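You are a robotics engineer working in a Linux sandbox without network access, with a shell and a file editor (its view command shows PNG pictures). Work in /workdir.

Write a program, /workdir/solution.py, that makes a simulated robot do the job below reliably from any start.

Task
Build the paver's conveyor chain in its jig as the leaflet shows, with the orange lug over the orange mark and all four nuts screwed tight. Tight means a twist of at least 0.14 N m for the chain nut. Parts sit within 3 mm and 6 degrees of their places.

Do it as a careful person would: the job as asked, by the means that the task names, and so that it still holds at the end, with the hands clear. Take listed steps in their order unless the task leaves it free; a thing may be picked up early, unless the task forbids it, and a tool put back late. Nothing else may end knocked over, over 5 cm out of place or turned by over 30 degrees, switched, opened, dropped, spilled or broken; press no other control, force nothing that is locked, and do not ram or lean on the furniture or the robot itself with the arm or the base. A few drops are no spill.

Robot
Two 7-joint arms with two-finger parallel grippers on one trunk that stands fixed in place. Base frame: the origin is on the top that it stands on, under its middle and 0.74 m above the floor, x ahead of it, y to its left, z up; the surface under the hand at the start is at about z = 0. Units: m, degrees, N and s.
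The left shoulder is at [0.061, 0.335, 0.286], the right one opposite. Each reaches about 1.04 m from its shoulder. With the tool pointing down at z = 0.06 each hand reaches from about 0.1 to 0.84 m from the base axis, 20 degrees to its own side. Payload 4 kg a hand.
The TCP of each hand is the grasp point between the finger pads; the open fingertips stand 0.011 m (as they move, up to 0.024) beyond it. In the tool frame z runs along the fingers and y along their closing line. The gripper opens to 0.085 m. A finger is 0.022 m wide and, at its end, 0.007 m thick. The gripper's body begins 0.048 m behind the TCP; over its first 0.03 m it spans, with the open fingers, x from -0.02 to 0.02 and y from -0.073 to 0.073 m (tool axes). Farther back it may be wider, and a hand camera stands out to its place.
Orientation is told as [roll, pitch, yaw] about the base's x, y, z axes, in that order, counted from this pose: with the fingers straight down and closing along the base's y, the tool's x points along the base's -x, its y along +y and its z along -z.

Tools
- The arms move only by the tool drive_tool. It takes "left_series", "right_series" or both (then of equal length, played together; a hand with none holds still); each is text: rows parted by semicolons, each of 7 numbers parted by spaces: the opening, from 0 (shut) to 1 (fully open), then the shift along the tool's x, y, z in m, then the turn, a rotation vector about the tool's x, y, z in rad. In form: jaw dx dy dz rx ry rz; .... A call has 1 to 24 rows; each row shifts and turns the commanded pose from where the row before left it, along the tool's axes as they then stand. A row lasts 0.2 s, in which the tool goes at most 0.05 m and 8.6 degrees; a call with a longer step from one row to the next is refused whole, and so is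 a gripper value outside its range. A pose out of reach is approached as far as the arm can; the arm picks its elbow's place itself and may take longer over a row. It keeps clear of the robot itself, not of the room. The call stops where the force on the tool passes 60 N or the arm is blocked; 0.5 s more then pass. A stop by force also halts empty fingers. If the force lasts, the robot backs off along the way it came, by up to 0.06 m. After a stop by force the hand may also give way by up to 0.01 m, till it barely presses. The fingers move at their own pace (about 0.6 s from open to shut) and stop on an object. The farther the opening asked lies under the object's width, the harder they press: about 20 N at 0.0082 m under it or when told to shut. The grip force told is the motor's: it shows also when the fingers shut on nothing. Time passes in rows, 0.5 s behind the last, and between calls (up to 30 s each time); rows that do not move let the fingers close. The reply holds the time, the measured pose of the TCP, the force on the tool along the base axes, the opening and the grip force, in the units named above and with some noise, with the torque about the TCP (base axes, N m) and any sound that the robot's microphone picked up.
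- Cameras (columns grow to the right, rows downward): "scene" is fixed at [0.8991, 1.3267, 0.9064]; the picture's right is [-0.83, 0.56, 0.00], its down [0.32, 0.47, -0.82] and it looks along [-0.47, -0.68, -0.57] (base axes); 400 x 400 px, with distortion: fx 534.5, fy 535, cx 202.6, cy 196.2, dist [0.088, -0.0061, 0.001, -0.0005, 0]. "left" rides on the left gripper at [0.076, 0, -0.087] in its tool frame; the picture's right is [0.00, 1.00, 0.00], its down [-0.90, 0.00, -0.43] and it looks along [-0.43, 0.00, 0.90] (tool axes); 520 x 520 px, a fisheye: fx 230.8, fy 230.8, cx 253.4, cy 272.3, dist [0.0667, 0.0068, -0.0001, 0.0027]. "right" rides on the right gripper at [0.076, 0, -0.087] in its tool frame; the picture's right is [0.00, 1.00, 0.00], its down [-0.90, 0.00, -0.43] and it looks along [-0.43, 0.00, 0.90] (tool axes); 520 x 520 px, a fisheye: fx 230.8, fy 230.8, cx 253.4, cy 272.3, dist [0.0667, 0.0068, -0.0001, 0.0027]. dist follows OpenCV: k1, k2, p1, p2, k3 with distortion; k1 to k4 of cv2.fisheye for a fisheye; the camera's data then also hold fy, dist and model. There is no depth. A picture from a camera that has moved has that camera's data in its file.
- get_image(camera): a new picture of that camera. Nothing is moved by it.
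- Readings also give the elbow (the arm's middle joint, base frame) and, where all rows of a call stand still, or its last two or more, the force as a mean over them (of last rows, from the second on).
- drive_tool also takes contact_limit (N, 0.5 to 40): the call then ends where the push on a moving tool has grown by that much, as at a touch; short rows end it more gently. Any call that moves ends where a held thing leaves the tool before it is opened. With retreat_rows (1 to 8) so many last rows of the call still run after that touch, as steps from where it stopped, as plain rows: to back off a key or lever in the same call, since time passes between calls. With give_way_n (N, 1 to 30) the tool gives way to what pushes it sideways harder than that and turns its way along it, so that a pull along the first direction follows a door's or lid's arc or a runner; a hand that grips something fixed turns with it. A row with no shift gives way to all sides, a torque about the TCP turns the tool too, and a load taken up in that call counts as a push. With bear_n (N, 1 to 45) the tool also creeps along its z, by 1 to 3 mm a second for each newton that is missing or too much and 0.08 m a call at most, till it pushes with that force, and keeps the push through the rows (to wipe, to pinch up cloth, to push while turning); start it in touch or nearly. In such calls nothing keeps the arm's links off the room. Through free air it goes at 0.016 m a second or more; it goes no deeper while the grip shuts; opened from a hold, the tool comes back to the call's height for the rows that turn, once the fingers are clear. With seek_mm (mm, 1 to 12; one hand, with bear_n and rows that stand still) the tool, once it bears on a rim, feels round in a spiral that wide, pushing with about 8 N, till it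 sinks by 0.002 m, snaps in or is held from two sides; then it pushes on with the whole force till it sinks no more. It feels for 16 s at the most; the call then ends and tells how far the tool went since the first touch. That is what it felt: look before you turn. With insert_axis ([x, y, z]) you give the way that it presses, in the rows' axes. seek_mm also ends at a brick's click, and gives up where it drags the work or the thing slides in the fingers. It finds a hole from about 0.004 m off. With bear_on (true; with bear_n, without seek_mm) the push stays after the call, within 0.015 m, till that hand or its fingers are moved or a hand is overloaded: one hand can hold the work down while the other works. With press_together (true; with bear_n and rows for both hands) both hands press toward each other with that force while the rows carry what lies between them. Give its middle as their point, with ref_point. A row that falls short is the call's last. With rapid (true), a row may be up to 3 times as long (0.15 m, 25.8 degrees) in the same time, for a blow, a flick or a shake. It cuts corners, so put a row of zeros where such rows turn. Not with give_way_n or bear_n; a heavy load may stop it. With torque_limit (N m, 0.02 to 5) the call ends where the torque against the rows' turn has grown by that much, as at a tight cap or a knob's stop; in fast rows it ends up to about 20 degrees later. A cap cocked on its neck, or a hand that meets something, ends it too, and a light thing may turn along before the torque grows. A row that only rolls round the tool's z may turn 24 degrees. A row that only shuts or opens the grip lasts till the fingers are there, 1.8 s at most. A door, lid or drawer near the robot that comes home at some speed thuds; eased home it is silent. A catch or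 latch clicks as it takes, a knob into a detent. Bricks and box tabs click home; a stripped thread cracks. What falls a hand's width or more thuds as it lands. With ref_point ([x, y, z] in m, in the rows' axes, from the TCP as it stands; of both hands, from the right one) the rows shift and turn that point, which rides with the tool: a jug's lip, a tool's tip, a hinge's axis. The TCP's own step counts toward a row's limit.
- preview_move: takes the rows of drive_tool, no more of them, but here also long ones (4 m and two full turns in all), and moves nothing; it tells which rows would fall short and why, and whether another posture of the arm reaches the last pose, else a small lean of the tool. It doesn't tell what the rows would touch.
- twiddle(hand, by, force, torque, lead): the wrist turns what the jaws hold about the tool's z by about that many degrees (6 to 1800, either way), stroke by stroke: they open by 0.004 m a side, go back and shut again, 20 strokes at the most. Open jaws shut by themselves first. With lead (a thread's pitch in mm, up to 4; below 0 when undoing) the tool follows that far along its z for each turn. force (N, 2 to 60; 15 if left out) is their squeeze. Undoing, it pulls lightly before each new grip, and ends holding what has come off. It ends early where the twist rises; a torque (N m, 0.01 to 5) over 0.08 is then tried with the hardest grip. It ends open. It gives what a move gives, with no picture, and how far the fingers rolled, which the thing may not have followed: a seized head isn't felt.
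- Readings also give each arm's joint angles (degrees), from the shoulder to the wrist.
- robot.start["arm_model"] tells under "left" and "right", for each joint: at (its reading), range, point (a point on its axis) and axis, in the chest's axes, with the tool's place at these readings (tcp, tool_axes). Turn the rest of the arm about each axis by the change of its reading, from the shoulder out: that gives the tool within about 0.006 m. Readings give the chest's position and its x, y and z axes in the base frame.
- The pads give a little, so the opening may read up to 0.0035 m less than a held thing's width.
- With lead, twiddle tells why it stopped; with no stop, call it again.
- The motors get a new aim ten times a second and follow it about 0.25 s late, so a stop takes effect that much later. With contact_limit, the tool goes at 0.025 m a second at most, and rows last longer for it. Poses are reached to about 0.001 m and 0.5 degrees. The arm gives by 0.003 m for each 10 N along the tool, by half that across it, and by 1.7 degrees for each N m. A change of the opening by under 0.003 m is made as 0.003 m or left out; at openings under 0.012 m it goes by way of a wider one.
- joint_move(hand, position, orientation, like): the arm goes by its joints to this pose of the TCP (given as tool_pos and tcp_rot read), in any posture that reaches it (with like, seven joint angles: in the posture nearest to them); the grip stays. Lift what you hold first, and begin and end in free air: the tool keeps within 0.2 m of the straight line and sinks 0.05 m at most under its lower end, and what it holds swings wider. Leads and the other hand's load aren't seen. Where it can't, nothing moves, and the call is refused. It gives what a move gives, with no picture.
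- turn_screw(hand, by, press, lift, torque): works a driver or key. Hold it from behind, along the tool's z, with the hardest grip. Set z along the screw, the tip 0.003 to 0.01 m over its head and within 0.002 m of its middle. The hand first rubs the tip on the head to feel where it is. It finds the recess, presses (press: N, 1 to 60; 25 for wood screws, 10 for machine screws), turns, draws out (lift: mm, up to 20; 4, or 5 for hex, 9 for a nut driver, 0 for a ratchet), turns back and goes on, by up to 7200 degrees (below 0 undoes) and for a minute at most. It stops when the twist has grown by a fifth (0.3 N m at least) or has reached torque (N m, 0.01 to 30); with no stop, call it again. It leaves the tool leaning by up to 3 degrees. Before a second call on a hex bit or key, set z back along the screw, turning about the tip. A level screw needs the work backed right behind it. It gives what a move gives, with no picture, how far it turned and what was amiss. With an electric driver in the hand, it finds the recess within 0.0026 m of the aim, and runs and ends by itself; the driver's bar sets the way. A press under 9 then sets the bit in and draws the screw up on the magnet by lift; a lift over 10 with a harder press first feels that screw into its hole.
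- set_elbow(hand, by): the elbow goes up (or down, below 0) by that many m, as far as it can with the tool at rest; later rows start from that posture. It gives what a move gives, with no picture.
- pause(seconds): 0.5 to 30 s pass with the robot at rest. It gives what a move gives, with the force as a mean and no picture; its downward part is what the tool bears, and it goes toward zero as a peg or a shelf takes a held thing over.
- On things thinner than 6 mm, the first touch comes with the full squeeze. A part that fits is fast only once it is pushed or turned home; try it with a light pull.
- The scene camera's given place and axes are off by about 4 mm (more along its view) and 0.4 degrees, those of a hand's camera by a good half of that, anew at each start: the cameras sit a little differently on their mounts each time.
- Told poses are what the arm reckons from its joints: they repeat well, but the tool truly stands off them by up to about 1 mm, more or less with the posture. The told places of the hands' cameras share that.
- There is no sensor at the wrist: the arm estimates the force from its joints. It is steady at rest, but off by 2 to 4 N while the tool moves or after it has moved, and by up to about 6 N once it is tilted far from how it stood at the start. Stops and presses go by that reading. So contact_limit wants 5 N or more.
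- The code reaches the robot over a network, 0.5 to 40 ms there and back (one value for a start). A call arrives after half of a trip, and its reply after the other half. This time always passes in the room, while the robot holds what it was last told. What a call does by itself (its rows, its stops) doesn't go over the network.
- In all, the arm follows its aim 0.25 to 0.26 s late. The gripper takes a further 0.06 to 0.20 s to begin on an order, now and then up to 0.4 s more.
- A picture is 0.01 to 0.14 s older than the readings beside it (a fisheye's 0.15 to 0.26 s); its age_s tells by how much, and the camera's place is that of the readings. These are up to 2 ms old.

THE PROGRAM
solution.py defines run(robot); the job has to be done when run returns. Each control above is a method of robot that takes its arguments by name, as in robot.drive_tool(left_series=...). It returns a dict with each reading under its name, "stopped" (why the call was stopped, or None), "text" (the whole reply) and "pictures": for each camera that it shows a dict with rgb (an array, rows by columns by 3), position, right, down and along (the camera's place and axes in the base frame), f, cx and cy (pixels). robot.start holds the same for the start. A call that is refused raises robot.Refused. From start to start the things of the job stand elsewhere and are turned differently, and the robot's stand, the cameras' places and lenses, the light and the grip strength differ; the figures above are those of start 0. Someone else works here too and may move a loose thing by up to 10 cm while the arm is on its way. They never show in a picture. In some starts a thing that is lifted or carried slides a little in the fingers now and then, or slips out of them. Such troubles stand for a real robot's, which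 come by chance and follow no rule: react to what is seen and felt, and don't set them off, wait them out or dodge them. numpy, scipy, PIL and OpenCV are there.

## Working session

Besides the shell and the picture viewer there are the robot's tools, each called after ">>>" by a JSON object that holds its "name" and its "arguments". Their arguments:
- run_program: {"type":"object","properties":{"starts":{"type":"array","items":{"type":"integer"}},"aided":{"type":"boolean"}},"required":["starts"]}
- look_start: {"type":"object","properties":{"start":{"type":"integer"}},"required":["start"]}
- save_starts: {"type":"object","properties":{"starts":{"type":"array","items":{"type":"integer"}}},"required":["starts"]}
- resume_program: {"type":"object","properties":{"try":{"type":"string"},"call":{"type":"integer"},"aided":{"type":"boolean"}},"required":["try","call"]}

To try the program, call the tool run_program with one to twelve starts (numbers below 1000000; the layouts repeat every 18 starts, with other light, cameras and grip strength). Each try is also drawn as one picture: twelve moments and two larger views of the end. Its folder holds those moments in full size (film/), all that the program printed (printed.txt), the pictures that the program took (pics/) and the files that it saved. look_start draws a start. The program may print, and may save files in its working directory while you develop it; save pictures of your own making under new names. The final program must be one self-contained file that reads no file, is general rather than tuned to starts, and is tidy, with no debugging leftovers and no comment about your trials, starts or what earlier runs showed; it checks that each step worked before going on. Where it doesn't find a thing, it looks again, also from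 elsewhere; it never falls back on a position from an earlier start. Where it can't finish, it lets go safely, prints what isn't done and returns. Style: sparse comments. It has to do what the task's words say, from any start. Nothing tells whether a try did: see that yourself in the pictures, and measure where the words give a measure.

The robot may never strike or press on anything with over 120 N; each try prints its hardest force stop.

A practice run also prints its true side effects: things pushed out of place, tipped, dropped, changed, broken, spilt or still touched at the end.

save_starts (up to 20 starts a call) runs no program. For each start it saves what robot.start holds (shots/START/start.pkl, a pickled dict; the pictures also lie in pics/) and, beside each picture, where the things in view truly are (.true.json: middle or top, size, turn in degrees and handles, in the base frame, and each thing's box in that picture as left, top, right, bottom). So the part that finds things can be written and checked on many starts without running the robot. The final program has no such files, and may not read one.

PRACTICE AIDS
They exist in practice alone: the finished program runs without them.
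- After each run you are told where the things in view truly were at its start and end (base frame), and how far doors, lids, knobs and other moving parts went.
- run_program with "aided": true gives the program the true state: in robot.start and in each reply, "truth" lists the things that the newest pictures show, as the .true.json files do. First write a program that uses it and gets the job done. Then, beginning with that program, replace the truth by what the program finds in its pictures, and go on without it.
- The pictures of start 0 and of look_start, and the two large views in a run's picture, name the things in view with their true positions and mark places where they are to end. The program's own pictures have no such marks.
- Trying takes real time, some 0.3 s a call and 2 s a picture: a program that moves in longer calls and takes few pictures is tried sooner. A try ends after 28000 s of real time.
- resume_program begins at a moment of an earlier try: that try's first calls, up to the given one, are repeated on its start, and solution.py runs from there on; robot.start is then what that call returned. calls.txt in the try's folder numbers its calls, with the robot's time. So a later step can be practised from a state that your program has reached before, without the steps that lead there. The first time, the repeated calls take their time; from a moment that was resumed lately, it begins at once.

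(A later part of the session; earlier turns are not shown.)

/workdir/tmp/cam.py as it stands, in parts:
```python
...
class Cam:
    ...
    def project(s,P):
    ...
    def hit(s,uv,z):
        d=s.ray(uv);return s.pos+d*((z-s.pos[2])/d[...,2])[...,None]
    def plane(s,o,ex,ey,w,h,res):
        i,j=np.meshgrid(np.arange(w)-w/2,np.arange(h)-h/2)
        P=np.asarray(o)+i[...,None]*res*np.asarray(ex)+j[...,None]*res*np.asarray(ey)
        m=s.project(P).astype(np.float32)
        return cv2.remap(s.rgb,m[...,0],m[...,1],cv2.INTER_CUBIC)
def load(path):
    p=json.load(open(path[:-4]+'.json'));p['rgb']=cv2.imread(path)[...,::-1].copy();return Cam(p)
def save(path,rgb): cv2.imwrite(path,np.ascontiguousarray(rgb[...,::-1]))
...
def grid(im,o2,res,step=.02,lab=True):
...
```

>>> {"name": "run_program", "arguments": {"starts": [0]}}

```text
start 0: the program ran to its end; ended at 87 s after 74 calls; force stops 0; side effects: none; picture: runs/004_start0/film.png
truly, at the start (base frame, m): pin link middle [0.56, 0.402, 0.032], turned 119.0 degrees; pin link middle [0.615, 0.535, 0.032], turned -86.0 degrees; bushed link middle [0.369, 0.089, 0.019], turned 22.0 degrees; inner side bar middle [0.251, 0.291, 0.016], turned -42.0 degrees; bushed link middle [0.27, 0.552, 0.019], turned 42.0 degrees; inner side bar middle [0.184, 0.241, 0.016], turned -45.0 degrees; bushed link middle [0.332, 0.413, 0.019], turned 152.0 degrees; inner side bar middle [0.138, 0.195, 0.016], turned -45.0 degrees; chain roller middle [0.001, 0.213, 0.013], turned 45.0 degrees; chain roller middle [0.129, 0.001, 0.013], turned 19.0 degrees; chain roller middle [0.298, 0.021, 0.013], turned -134.0 degrees; chain roller middle [0.2, -0.187, 0.013], turned 131.0 degrees; chain roller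 middle [0.201, -0.078, 0.013], turned -173.0 degrees; chain roller middle [0.175, 0.037, 0.013], turned -49.0 degrees; outer side bar middle [0.091, 0.148, 0.016], turned -45.0 degrees; slat lug bar middle [0.037, 0.093, 0.016], turned -45.0 degrees
truly, at the end (base frame, m): pin link middle [0.56, 0.402, 0.032], turned 119.0 degrees; pin link middle [0.615, 0.535, 0.032], turned -86.0 degrees; bushed link middle [0.369, 0.089, 0.019], turned 22.0 degrees; inner side bar middle [0.251, 0.291, 0.016], turned -42.0 degrees; bushed link middle [0.27, 0.552, 0.019], turned 42.0 degrees; inner side bar middle [0.184, 0.241, 0.016], turned -45.0 degrees; bushed link middle [0.332, 0.413, 0.019], turned 152.0 degrees; inner side bar middle [0.138, 0.195, 0.016], turned -45.0 degrees; chain roller middle [0.001, 0.213, 0.013], turned 45.0 degrees; chain roller middle [0.129, 0.001, 0.013], turned 19.0 degrees; chain roller middle [0.236, -0.041, 0.013], turned -128.0 degrees; chain roller middle [0.2, -0.187, 0.013], turned 131.0 degrees; chain roller middle [0.201, -0.078, 0.013], turned -173.0 degrees; chain roller middle [0.175, 0.037, 0.013], turned -49.0 degrees; outer side bar middle [0.091, 0.148, 0.016], turned -45.0 degrees; slat lug bar middle [0.037, 0.093, 0.016], turned -45.0 degrees
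0.5455 0.4282 0.12  ] [  0.   0. 119.] -> [0.5453 0.428  0.12  ] [  0.1   0.1 118.6] [-0.5, 36.8, 17.7, 92.6, -13.3, 52.8, 84.3] F [0.1, 3.1, -0.3] w 0.0852 None t 62.1 []
left go [0.5455 0.4282 0.04  ] [  0.   0. 119.] -> [0.5461 0.4289 0.0402] [  0.    0.1 119.1] [-2.5, 44.3, 14.7, 96.1, -15.6, 41.5, 85.7] F [-0.9, 0.1, 1.4] w 0.0852 None t 63.0 []
left go [0.5461 0.4289 0.12  ] [  0.    0.1 119.1] -> [0.5452 0.4276 0.1207] [ -0.1   0.2 119.1] [0.1, 36.7, 18.4, 92.8, -13.9, 52.6, 84.3] F [-0.6, 0.7, -1.4] w 0.0852 None t 65.0 []
left go [0.3055 0.4271 0.12  ] [  0.   0. 152.] -> [0.3066 0.4268 0.1206] [ -0.1  -0.5 151.9] [4.5, 14.2, 30.8, 134.9, -12.2, 33.7, 63.8] F [2.7, 0.3, 1.7] w 0.0852 None t 67.4 []
left go [0.3055 0.4271 0.06  ] [  0.   0. 152.] -> [0.3058 0.4276 0.0598] [  0.1   0.1 152.3] [-6.9, 24.7, 19.6, 139.3, -25.8, 19.1, 77.1] F [-2.1, 0.9, -0.8] w 0.0852 None t 68.3 []
left go [0.3058 0.4276 0.12  ] [  0.1   0.1 152.3] -> [0.3058 0.4272 0.1205] [  0.    0.4 152.3] [3.0, 13.8, 30.0, 135.4, -13.2, 33.1, 65.1] F [2.0, 0.7, 0.3] w 0.0852 None t 70.2 []
left go [0.2928 0.0505 0.12  ] [  0.   0. 100.] -> [0.292  0.0508 0.1191] [ 0.2 -0.3 99.8] [56.0, 23.2, 7.9, 117.8, -5.0, 39.7, 35.2] F [0.8, 1.9, 0.8] w 0.0852 None t 73.3 []
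left go [0.2928 0.0505 0.05  ] [  0.   0. 100.] -> [0.2921 0.0488 0.0506] [  0.1   0.3 100.2] [54.0, 32.1, 5.3, 121.7, -7.0, 26.3, 36.6] F [0.8, 0.8, -0.4] w 0.0852 None t 75.0 []
left go [0.2921 0.0488 0.12  ] [  0.1   0.3 100.2] -> [0.2921 0.049  0.12  ] [  0.1   0.4 100.2] [55.1, 22.9, 6.7, 118.1, -4.5, 39.0, 34.3] F [1.1, 1.0, 1.0] w 0.0852 None t 77.0 []
left go [0.3588 0.3645 0.12  ] [  0.   0. 100.] -> [0.359 0.365 0.121] [ 0.1 -0.2 99.9] [5.5, 16.9, 15.0, 128.8, -7.1, 35.2, 94.7] F [-1.0, 0.2, 0.7] w 0.0852 None t 79.3 []
left go [0.3588 0.3645 0.035 ] [  0.   0. 100.] -> [0.3591 0.3639 0.0356] [-0.1 -0.1 99.9] [-0.9, 30.7, 7.5, 133.7, -13.4, 16.0, 100.4] F [0.9, 0.6, 0.5] w 0.0852 None t 80.2 []
left go [0.3591 0.3639 0.12  ] [-0.1 -0.1 99.9] -> [0.3595 0.3643 0.1197] [-0.3  0.  99.9] [4.1, 16.8, 13.4, 129.1, -6.8, 34.4, 94.4] F [-0.8, 0.9, -1.2] w 0.0852 None t 82.3 []
left go [0.2335 0.1307 0.12  ] [ 0.  0. 90.] -> [0.2344 0.1319 0.1199] [ 0.2  0.2 90.1] [49.9, 13.2, 2.2, 134.6, -1.5, 32.2, 43.4] F [0.7, -0.7, -0.7] w 0.0852 None t 84.7 []
left go [0.2335 0.1307 0.07  ] [ 0.  0. 90.] -> [0.2328 0.1295 0.0699] [-0.2 -0.2 90. ] [50.6, 22.1, 1.8, 138.2, -1.2, 19.7, 42.1] F [0.4, 1.0, -0.2] w 0.0852 None t 86.4 []
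```

```bash
cd /workdir; d=$(ls -d runs/*|tail -1); head -48 $d/printed.txt | cut -c1-200; grep -v "None t" $d/printed.txt | grep " go "; ls $d/pics | grep png | tr '\n' ' '
```

```text
jm [ 199.8 -150.5  350.2] [  0.1   0.2 179.9] [58.5, -11.8, 4.9, 108.8, 1.2, 83.0, -53.9] [0.0, -0.5, -1.2] 0.0852 10.0 None
jm [350.6 225.2 150.3] [-0.3  0.  45.3] [17.2, 13.7, -2.7, 124.8, 0.8, 41.3, 114.3] [-1.3, 1.2, 0.1] 0.0852 23.9 None
time_s: 23.9
left_tool_pos: [0.3506, 0.2252, 0.1503]
left_tcp_rot: [-0.3, 0.0, 45.3]
left_wrist_force: [-1.3, 1.2, 0.1]
left_torque: [-0.01, -0.03, 0.03]
left_grip_width: 0.0852
left_grip_force: 0.0
l
pause [350.6 225.2 150.2] [-0.2  0.  45.3] [17.2, 13.7, -2.7, 124.8, 0.8, 41.3, 114.3] [-1.3, 1.1, 0.1] 0.0852 24.9 None
pause [350.6 225.2 150.2] [-0.2  0.  45.3] [17.2, 13.7, -2.7, 124.8, 0.8, 41.3, 114.3] [-1.2, 1.2, 0.2] 0.0852 25.9 None
zero [350.6 225.2 150.2] [-0.2  0.  45.3] [17.2, 13.7, -2.7, 124.8, 0.8, 41.3, 114.3] [-1.2, 1.2, 0.2] 0.0852 26.6 None
zero [350.6 225.2 150.2] [-0.2  0.  45.3] [17.2, 13.7, -2.7, 124.8, 0.8, 41.3, 114.3] [-1.3, 1.2, 0.1] 0.0852 27.3 None
+.3x [349.8 224.5 150.1] [-0.2  0.  45.3] [17.4, 13.7, -2.7, 124.8, 0.8, 41.3, 114.1] [-1.4, 1.2, -0.5] 0.0852 28.0 None
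+.3x [349.9 224.5 150.1] [-0.3  0.  45.3] [17.4, 13.7, -2.7, 124.8, 0.8, 41.3, 114.1] [-1.3, 1.2, -0.5] 0.0852 28.7 None
+.3x [349.9 224.5 150.1] [-0.2  0.  45.3] [17.4, 13.7, -2.7, 124.8, 0.8, 41.3, 114.1] [-1.4, 1.2, -0.5] 0.0852 29.4 None
+.3x [349.  223.6 150.1] [-0.2  0.  45.3] [17.5, 13.6, -2.8, 124.8, 0.9, 41.3, 113.9] [-1.3, 1.3, -0.7] 0.0852 30.1 None
+.3x [349.1 223.7 150.2] [-0.3  0.  45.3] [17.5, 13.6, -2.8, 124.8, 0.8, 41.3, 113.9] [-1.3, 1.4, -0.7] 0.0852 30.8 None
-.3x [349.1 223.7 150.2] [-0.2  0.  45.3] [17.5, 13.6, -2.8, 124.8, 0.9, 41.3, 113.9] [-1.3, 1.4, -0.7] 0.0852 31.5 None
-.3x [349.1 223.7 150.2] [-0.2  0.  45.3] [17.5, 13.6, -2.8, 124.8, 0.8, 41.3, 113.9] [-1.2, 1.4, -0.7] 0.0852 32.2 None
-.3x [350.1 224.4 150.1] [-0.3  0.  45.3] [17.3, 13.7, -2.7, 124.8, 0.8, 41.3, 114.1] [-1.0, 1.1, -0.6] 0.0852 32.9 None
-.3x [350.  224.4 150. ] [-0.2  0.  45.3] [17.4, 13.7, -2.7, 124.8, 0.8, 41.3, 114.1] [-1.1, 1.0, -0.6] 0.0852 33.6 None
-.3x [350.1 224.4 150.1] [-0.3  0.  45.3] [17.4, 13.7, -2.7, 124.8, 0.8, 41.3, 114.1] [-1.1, 1.0, -0.6] 0.0852 34.3 None
+90y [285.9 288.8 149.7] [-0.3  0.  44.8] [9.0, 4.5, -0.8, 137.1, -0.3, 38.2, 125.6] [1.0, 0.5, 1.3] 0.0852 35.2 None
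pause [286.3 288.2 149.5] [ 0.   0.  44.8] [9.3, 4.7, -0.9, 136.8, 0.0, 38.5, 125.1] [1.0, 0.4, 1.0] 0.0852 36.2 None
-90y [349.7 224.5 149.6] [ 0.3  0.  44.7] [16.5, 14.0, -4.0, 124.4, 1.6, 41.8, 113.8] [0.3, 0.5, 0.5] 0.0852 37.1 None
zero [349.9 224.5 149.6] [ 0.   0.  44.8] [16.3, 13.9, -4.1, 124.6, 1.4, 41.5, 114.0] [1.0, 0.2, 0.8] 0.0852 37.9 None
+90y [286.2 288.4 150.1] [ 0.   0.  44.8] [8.0, 4.7, -2.1, 136.7, 0.2, 38.6, 124.9] [1.0, 1.2, 0.8] 0.0852 39.5 None
pause [286.3 288.4 150. ] [ 0.   0.  44.8] [8.0, 4.7, -2.1, 136.7, 0.2, 38.6, 124.9] [0.9, 1.2, 0.8] 0.0852 40.5 None
-90y [350.5 224.1 148.9] [ 0.3  0.1 44.8] [15.5, 14.3, -5.3, 124.2, 2.0, 41.8, 113.1] [1.7, 2.2, -0.1] 0.0852 41.4 None
zero [350.  224.9 150.1] [-0.1  0.  44.8] [15.2, 13.9, -5.3, 124.6, 1.8, 41.5, 113.5] [2.4, 2.1, -0.1] 0.0852 42.9 None
+90y [286.3 288.8 149.7] [-0.4  0.  44.8] [6.5, 4.6, -3.4, 136.9, 0.1, 38.2, 125.3] [0.3, -0.3, 0.2] 0.0852 43.8 None
pause [286.2 288.7 149.7] [ 0.   0.  44.8] [6.7, 4.8, -3.4, 136.7, 0.4, 38.5, 124.9] [0.3, 0.0, 0.4] 0.0852 44.8 None
-90y [350.3 224.2 150.1] [ 0.2  0.  44.8] [17.4, 13.9, -2.9, 124.4, 1.1, 42.0, 114.2] [0.7, 1.3, 1.4] 0.0852 45.7 None
zero [349.9 224.9 150.4] [-0.1  0.  44.8] [17.1, 13.7, -2.9, 124.6, 1.0, 41.6, 114.5] [0.5, 1.3, 1.1] 0.0852 46.4 None
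+z [349.7 225.5 110.4] [ 0.   0.1 44.8] [17.2, 19.1, -3.0, 128.0, 1.7, 33.0, 113.8] [0.4, 0.4, 0.9] 0.0852 47.1 None
-z [349.9 225.3 150.1] [-0.2  0.  44.8] [16.4, 13.7, -3.8, 124.7, 1.3, 41.5, 114.2] [0.3, 0.3, 0.8] 0.0852 47.8 None
+z [349.9 225.4 109.7] [ 0.   0.1 44.8] [16.5, 19.3, -3.8, 127.9, 2.2, 33.0, 113.3] [0.5, 1.4, 0.6] 0.0852 48.5 None
-z [350.2 225.1 150.1] [-0.2  0.  44.7] [15.7, 13.7, -4.7, 124.7, 1.6, 41.4, 113.9] [0.2, -0.7, -1.4] 0.0852 49.2 None
jaw0.6 [350.1 225.2 149.8] [-0.1  0.  44.8] [15.7, 13.8, -4.6, 124.7, 1.6, 41.4, 113.9] [0.3, -0.4, -0.9] 0.0512 50.3 None
jaw0.4 [350.1 225.2 149.8] [-0.2  0.  44.7] [15.7, 13.8, -4.6, 124.7, 1.6, 41.4, 113.9] [0.3, -0.5, -0.8] 0.0343 51.4 None
jaw0.2 [350.1 225.2 149.8] [-0.2  0.  44.7] [15.7, 13.8, -4.6, 124.7, 1.6, 41.4, 113.9] [0.3, -0.5, -0.7] 0.0172 52.4 None
jaw0.1 [350.2 225.2 149.8] [-0.2  0.  45.3] [15.8, 13.8, -4.5, 124.7, 1.6, 41.4, 113.4] [0.2, 0.1, -1.1] 0.0088 53.3 None
jaw0 [350.2 225.2 149.8] [-0.2  0.  44.7] [15.7, 13.8, -4.7, 124.7, 1.6, 41.4, 113.9] [0.1, 0.5, -1.4] 0.0 54.2 None
jaw1 [350.2 225.1 149.7] [-0.2  0.  44.9] [15.7, 13.8, -4.7, 124.7, 1.6, 41.4, 113.7] [0.4, 0.6, -1.3] 0.0852 55.5 None
left go [0.3502 0.2251 0.12  ] [-0.2  0.  44.9] -> [0.3496 0.2253 0.1199] [-0.1  0.  44.9] [15.8, 17.8, -4.6, 127.3, 2.4, 35.0, 113.0] F [1.7, -0.3, 0.2] w 0.0852 None t 56.2 []
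left go [0.5455 0.4282 0.12  ] [  0.   0. 119.] -> [0.5451 0.4288 0.1201] [  0.2   0.1 119.2] [-0.2, 36.9, 18.3, 92.5, -13.8, 53.0, 84.3] F [0.1, 1.3, 0.5] w 0.0852 None t 59.0 []
000_left.png 000_right.png 000_scene.png 040_left.png 043_left.png 045_left.png 047_left.png 049_left.png 051_left.png 057_left.png 063_left.png 069_left.png 075_left.png 081_left.png 087_left.png 
```

```bash
cd /workdir && python3 - <<'E'
import sys,glob;sys.path.insert(0,'tmp')
from cam import *
d='runs/004_start0/pics/'
ims=[cv2.imread(d+f'{n:03d}_left.png') for n in (57,63,69,75,81,87,43,45,49)]
cv2.imwrite('tmp/a.png',np.vstack([np.hstack(ims[r*3:r*3+3]) for r in range(3)]))
E
```

```text
(no output)
```

View /workdir/tmp/a.png

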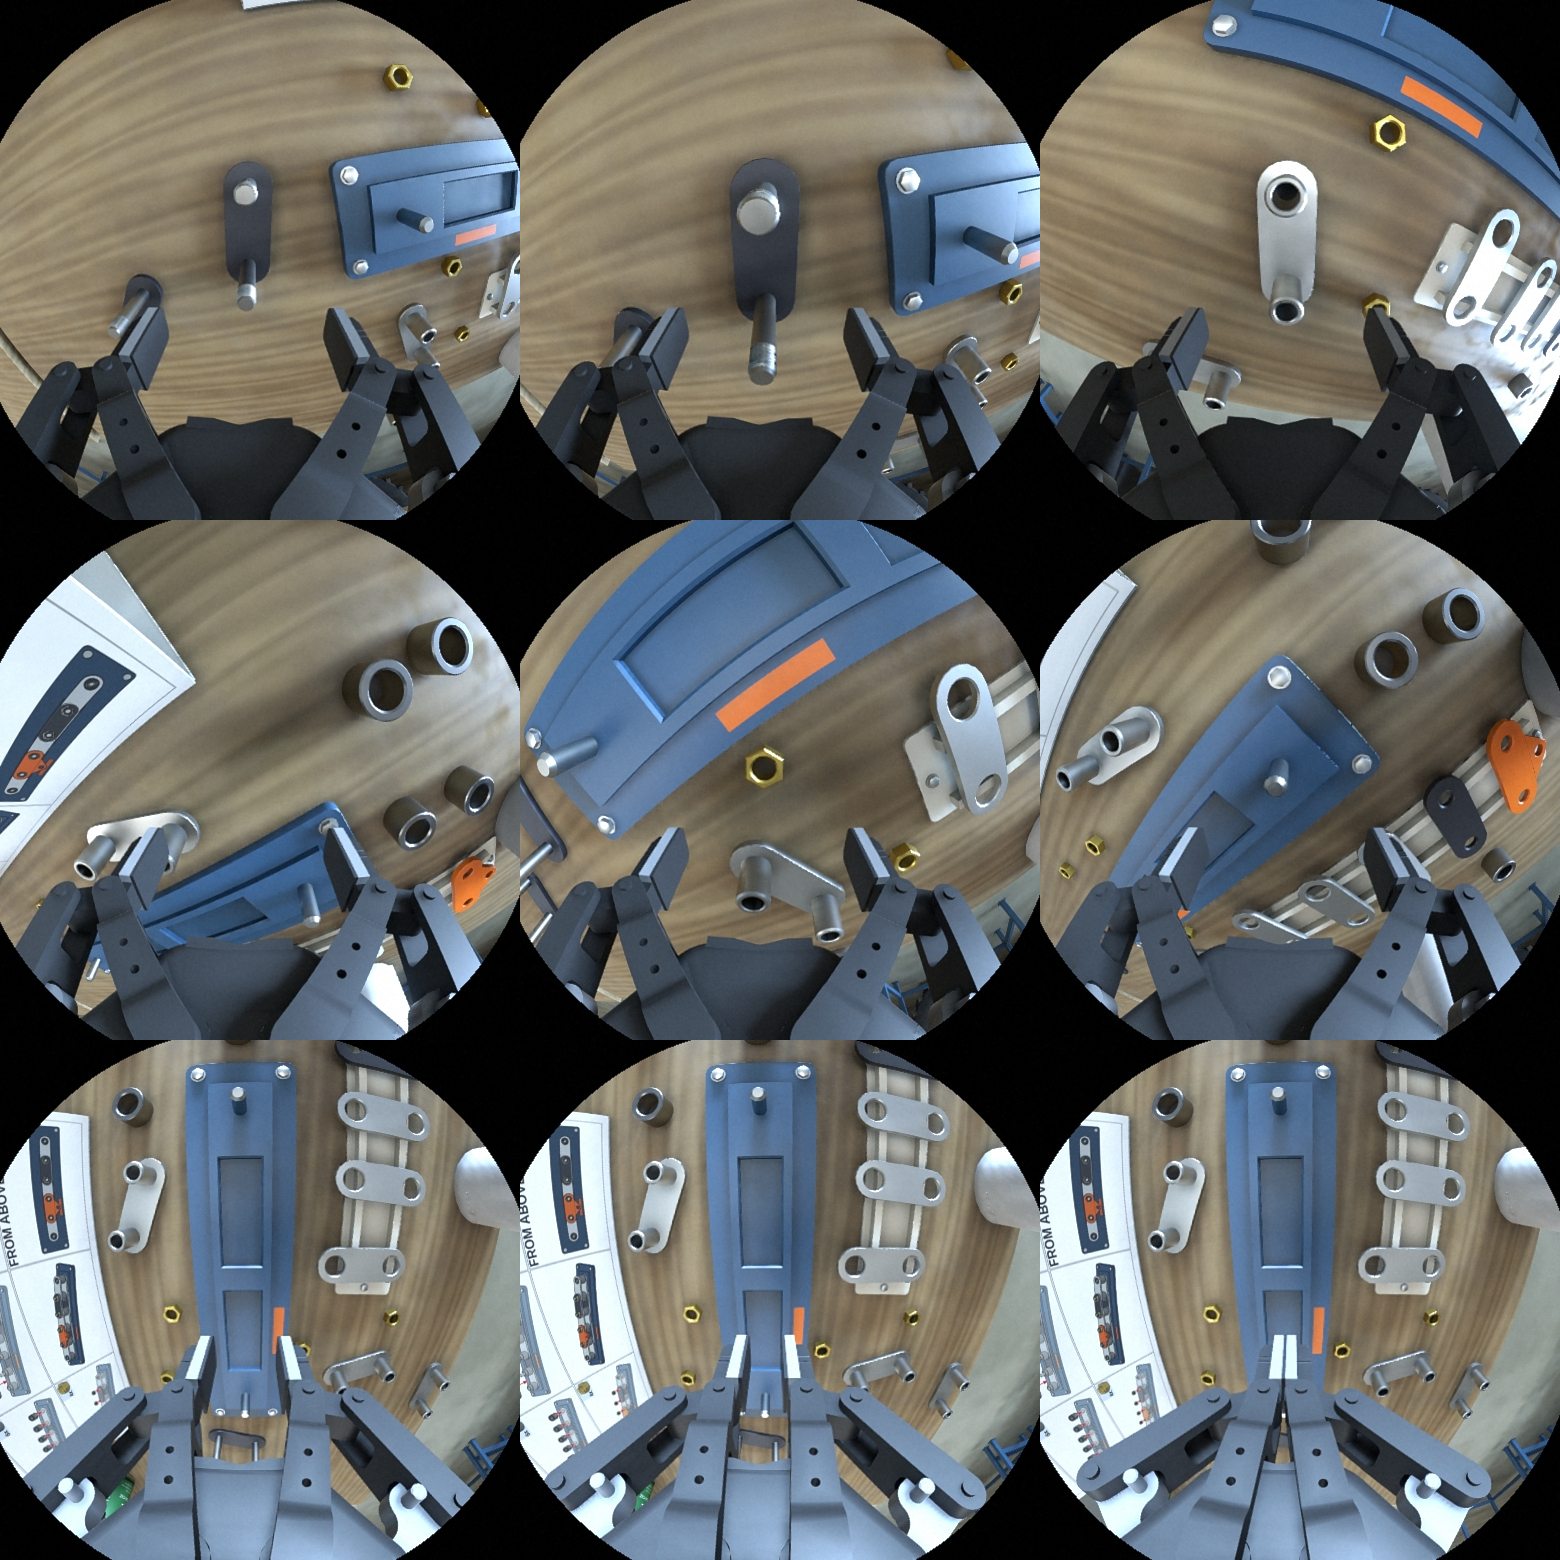

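```bash
cd /workdir && python3 - <<'E'
import sys,glob;sys.path.insert(0,'tmp')
from cam import *
d='runs/004_start0/pics/'
def tile(C,c,z,yaw,w=500,h=400,res=.00012,step=.005):
    a=np.radians(yaw);ex=np.array([np.cos(a),np.sin(a),0]);ey=np.array([np.sin(a),-np.cos(a),0])
    return grid(C.plane(np.array([c[0],c[1],z]),ex,ey,w,h,res),(0,0),res,step)
L=lambda n:load(d+f'{n:03d}_left.png')
t=[]
C=L(63);t.append(tile(C,C.hit(np.array([238.,210]),.064),.064,119))
C=L(69);t.append(tile(C,C.hit(np.array([246.,192]),.038),.038,152))
t.append(tile(C,C.hit(np.array([246.,192]),.006),.006,152))
C=L(81);t.append(tile(C,C.hit(np.array([245.,249]),.012),.012,100))
C=L(87);t.append(tile(C,C.hit(np.array([351.,139]),.025),.025,100))
C=L(81);t.append(tile(C,C.hit(np.array([443.,178]),.019),.019,-45))
C=L(87);t.append(tile(C,C.hit(np.array([236.,263]),.048),.048,100))
C=load('runs/003_start0/pics/005_left.png');t.append(tile(C,(.037,.093),.019,-45,res=.00025,step=.01))
C=load('shots/0/pics/000_right.png');C=load('runs/002_start0/pics/007_left.png');t.append(tile(C,(.091,.148),.019,-45,res=.00025,step=.01))
save('tmp/a.png',np.vstack([np.hstack(t[r*3:r*3+3]) for r in range(3)]))
E
```

```text
(no output)
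```

View /workdir/tmp/a.png

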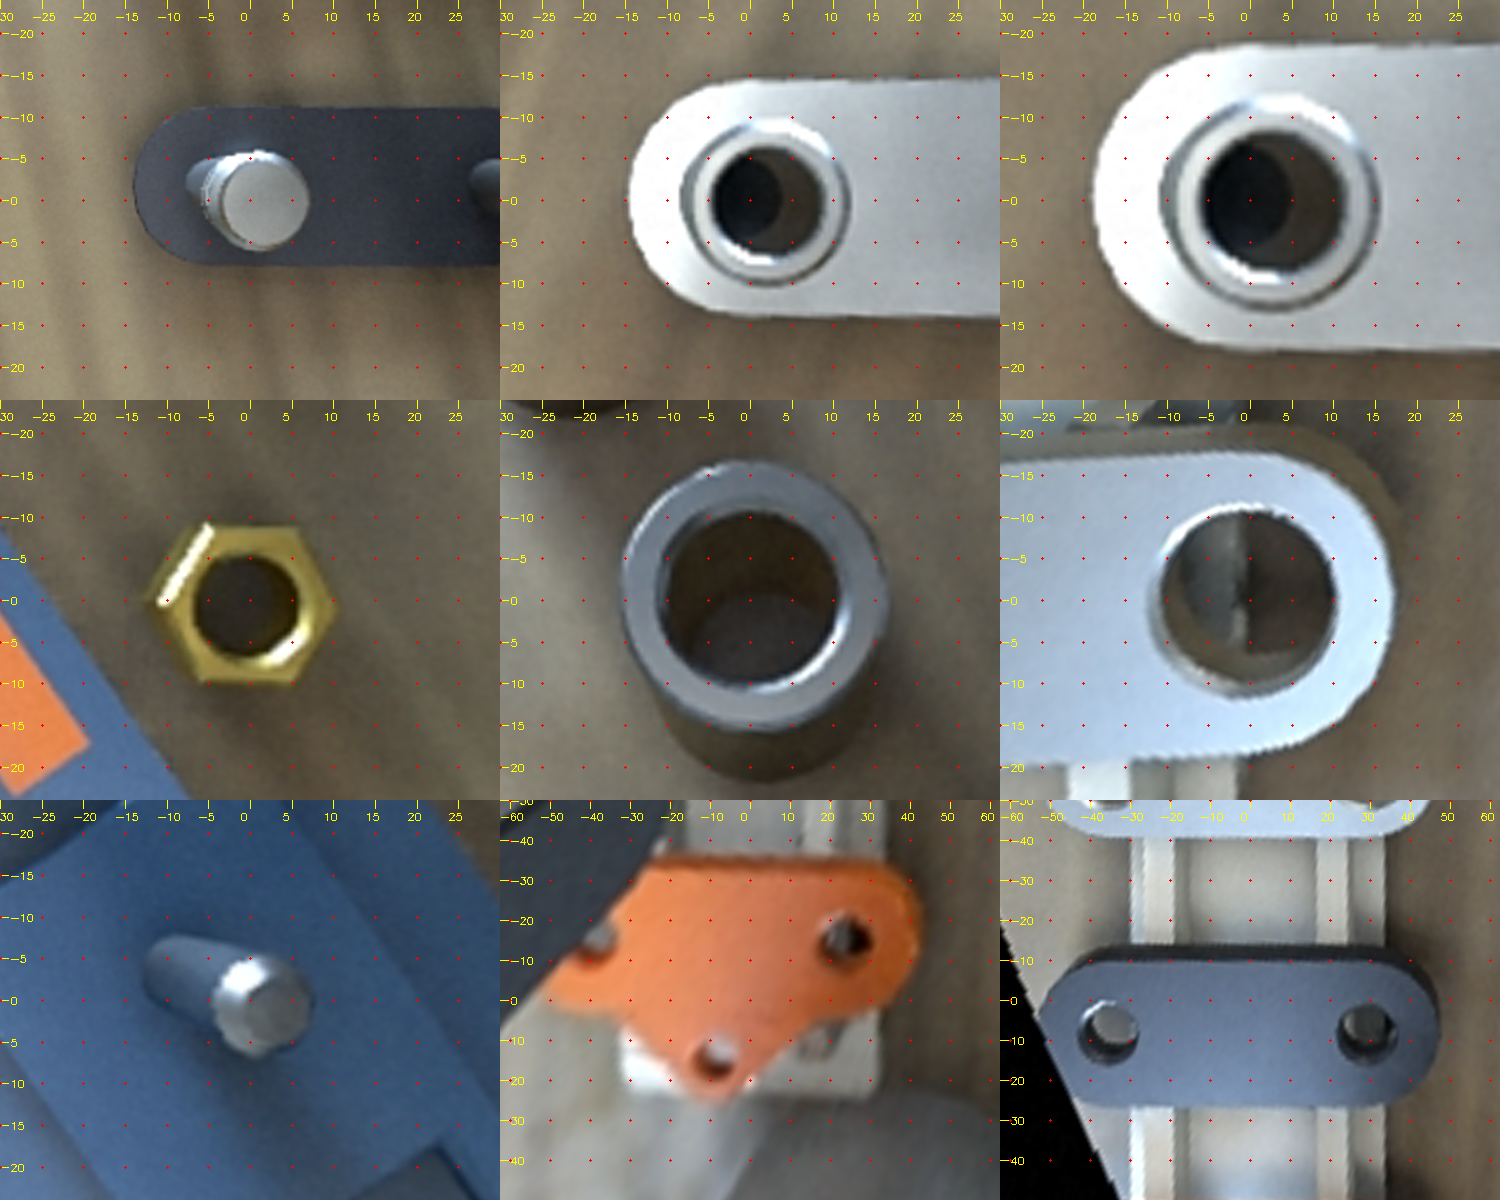

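```bash
cd /workdir && python3 - <<'E'
import sys,glob;sys.path.insert(0,'tmp')
from cam import *
u=np.array([1,1,0])/2**.5;v=np.array([-1,1,0])/2**.5;o=np.array([.3465,.2137,0]);Z=np.array([0,0,1.])
J=lambda a,b,c:o+u*a+v*b+Z*c
def box(im,C,f,lo,hi,col,T):
    import itertools
    for ax in range(3):
        for s in itertools.product((0,1),repeat=2):
            a=np.zeros(3);oth=[i for i in range(3) if i!=ax]
            for i,k in zip(oth,s):a[i]=(lo,hi)[k][i]
            b=a.copy();a[ax]=lo[ax];b[ax]=hi[ax]
            cv2.polylines(im,[T(C.project(np.linspace(f(*a),f(*b),10))).astype(np.int32)],False,col,1,cv2.LINE_AA)
out=[]
B=lambda x,y,z:np.array([x,y,z])
for path,ctr,hw in (('shots/4/pics/000_scene.png',(0,0,.42),150),('shots/1/pics/000_scene.png',(0,0,.1),80),('shots/0/pics/000_scene.png',(0,0,.15),80),('runs/003_start0/pics/132_right.png',(0,0,.1),100),('shots/3/pics/000_scene.png',(.25,-.33,.05),60),('shots/0/pics/000_right.png',(.25,-.33,.05),80)):
    C=load(path);c=C.project(np.array(ctr));k=250/hw
    T=lambda P:(P-c)*k+250
    im=cv2.warpAffine(C.rgb,np.array([[k,0,250-c[0]*k],[0,k,250-c[1]*k]]),(500,500),flags=cv2.INTER_CUBIC)
    box(im,C,B,(-.043,-.043,0),(.043,.043,.04),(255,255,0),T)
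    box(im,C,B,(-.06,-.028,.06),(.10,.028,.10),(255,0,0),T)
    box(im,C,B,(-.005,-.018,.1),(.03,.018,.35),(0,255,0),T)
    box(im,C,B,(-.04,-.018,.35),(.01,.018,.75),(0,255,0),T)
    box(im,C,J,(-.55,-.40,0),(-.38,-.29,.075),(0,255,255),T)
    out.append(im)
save('tmp/a.png',np.vstack([np.hstack(out[:3]),np.hstack(out[3:])]))
E
```

```text
(no output)
```

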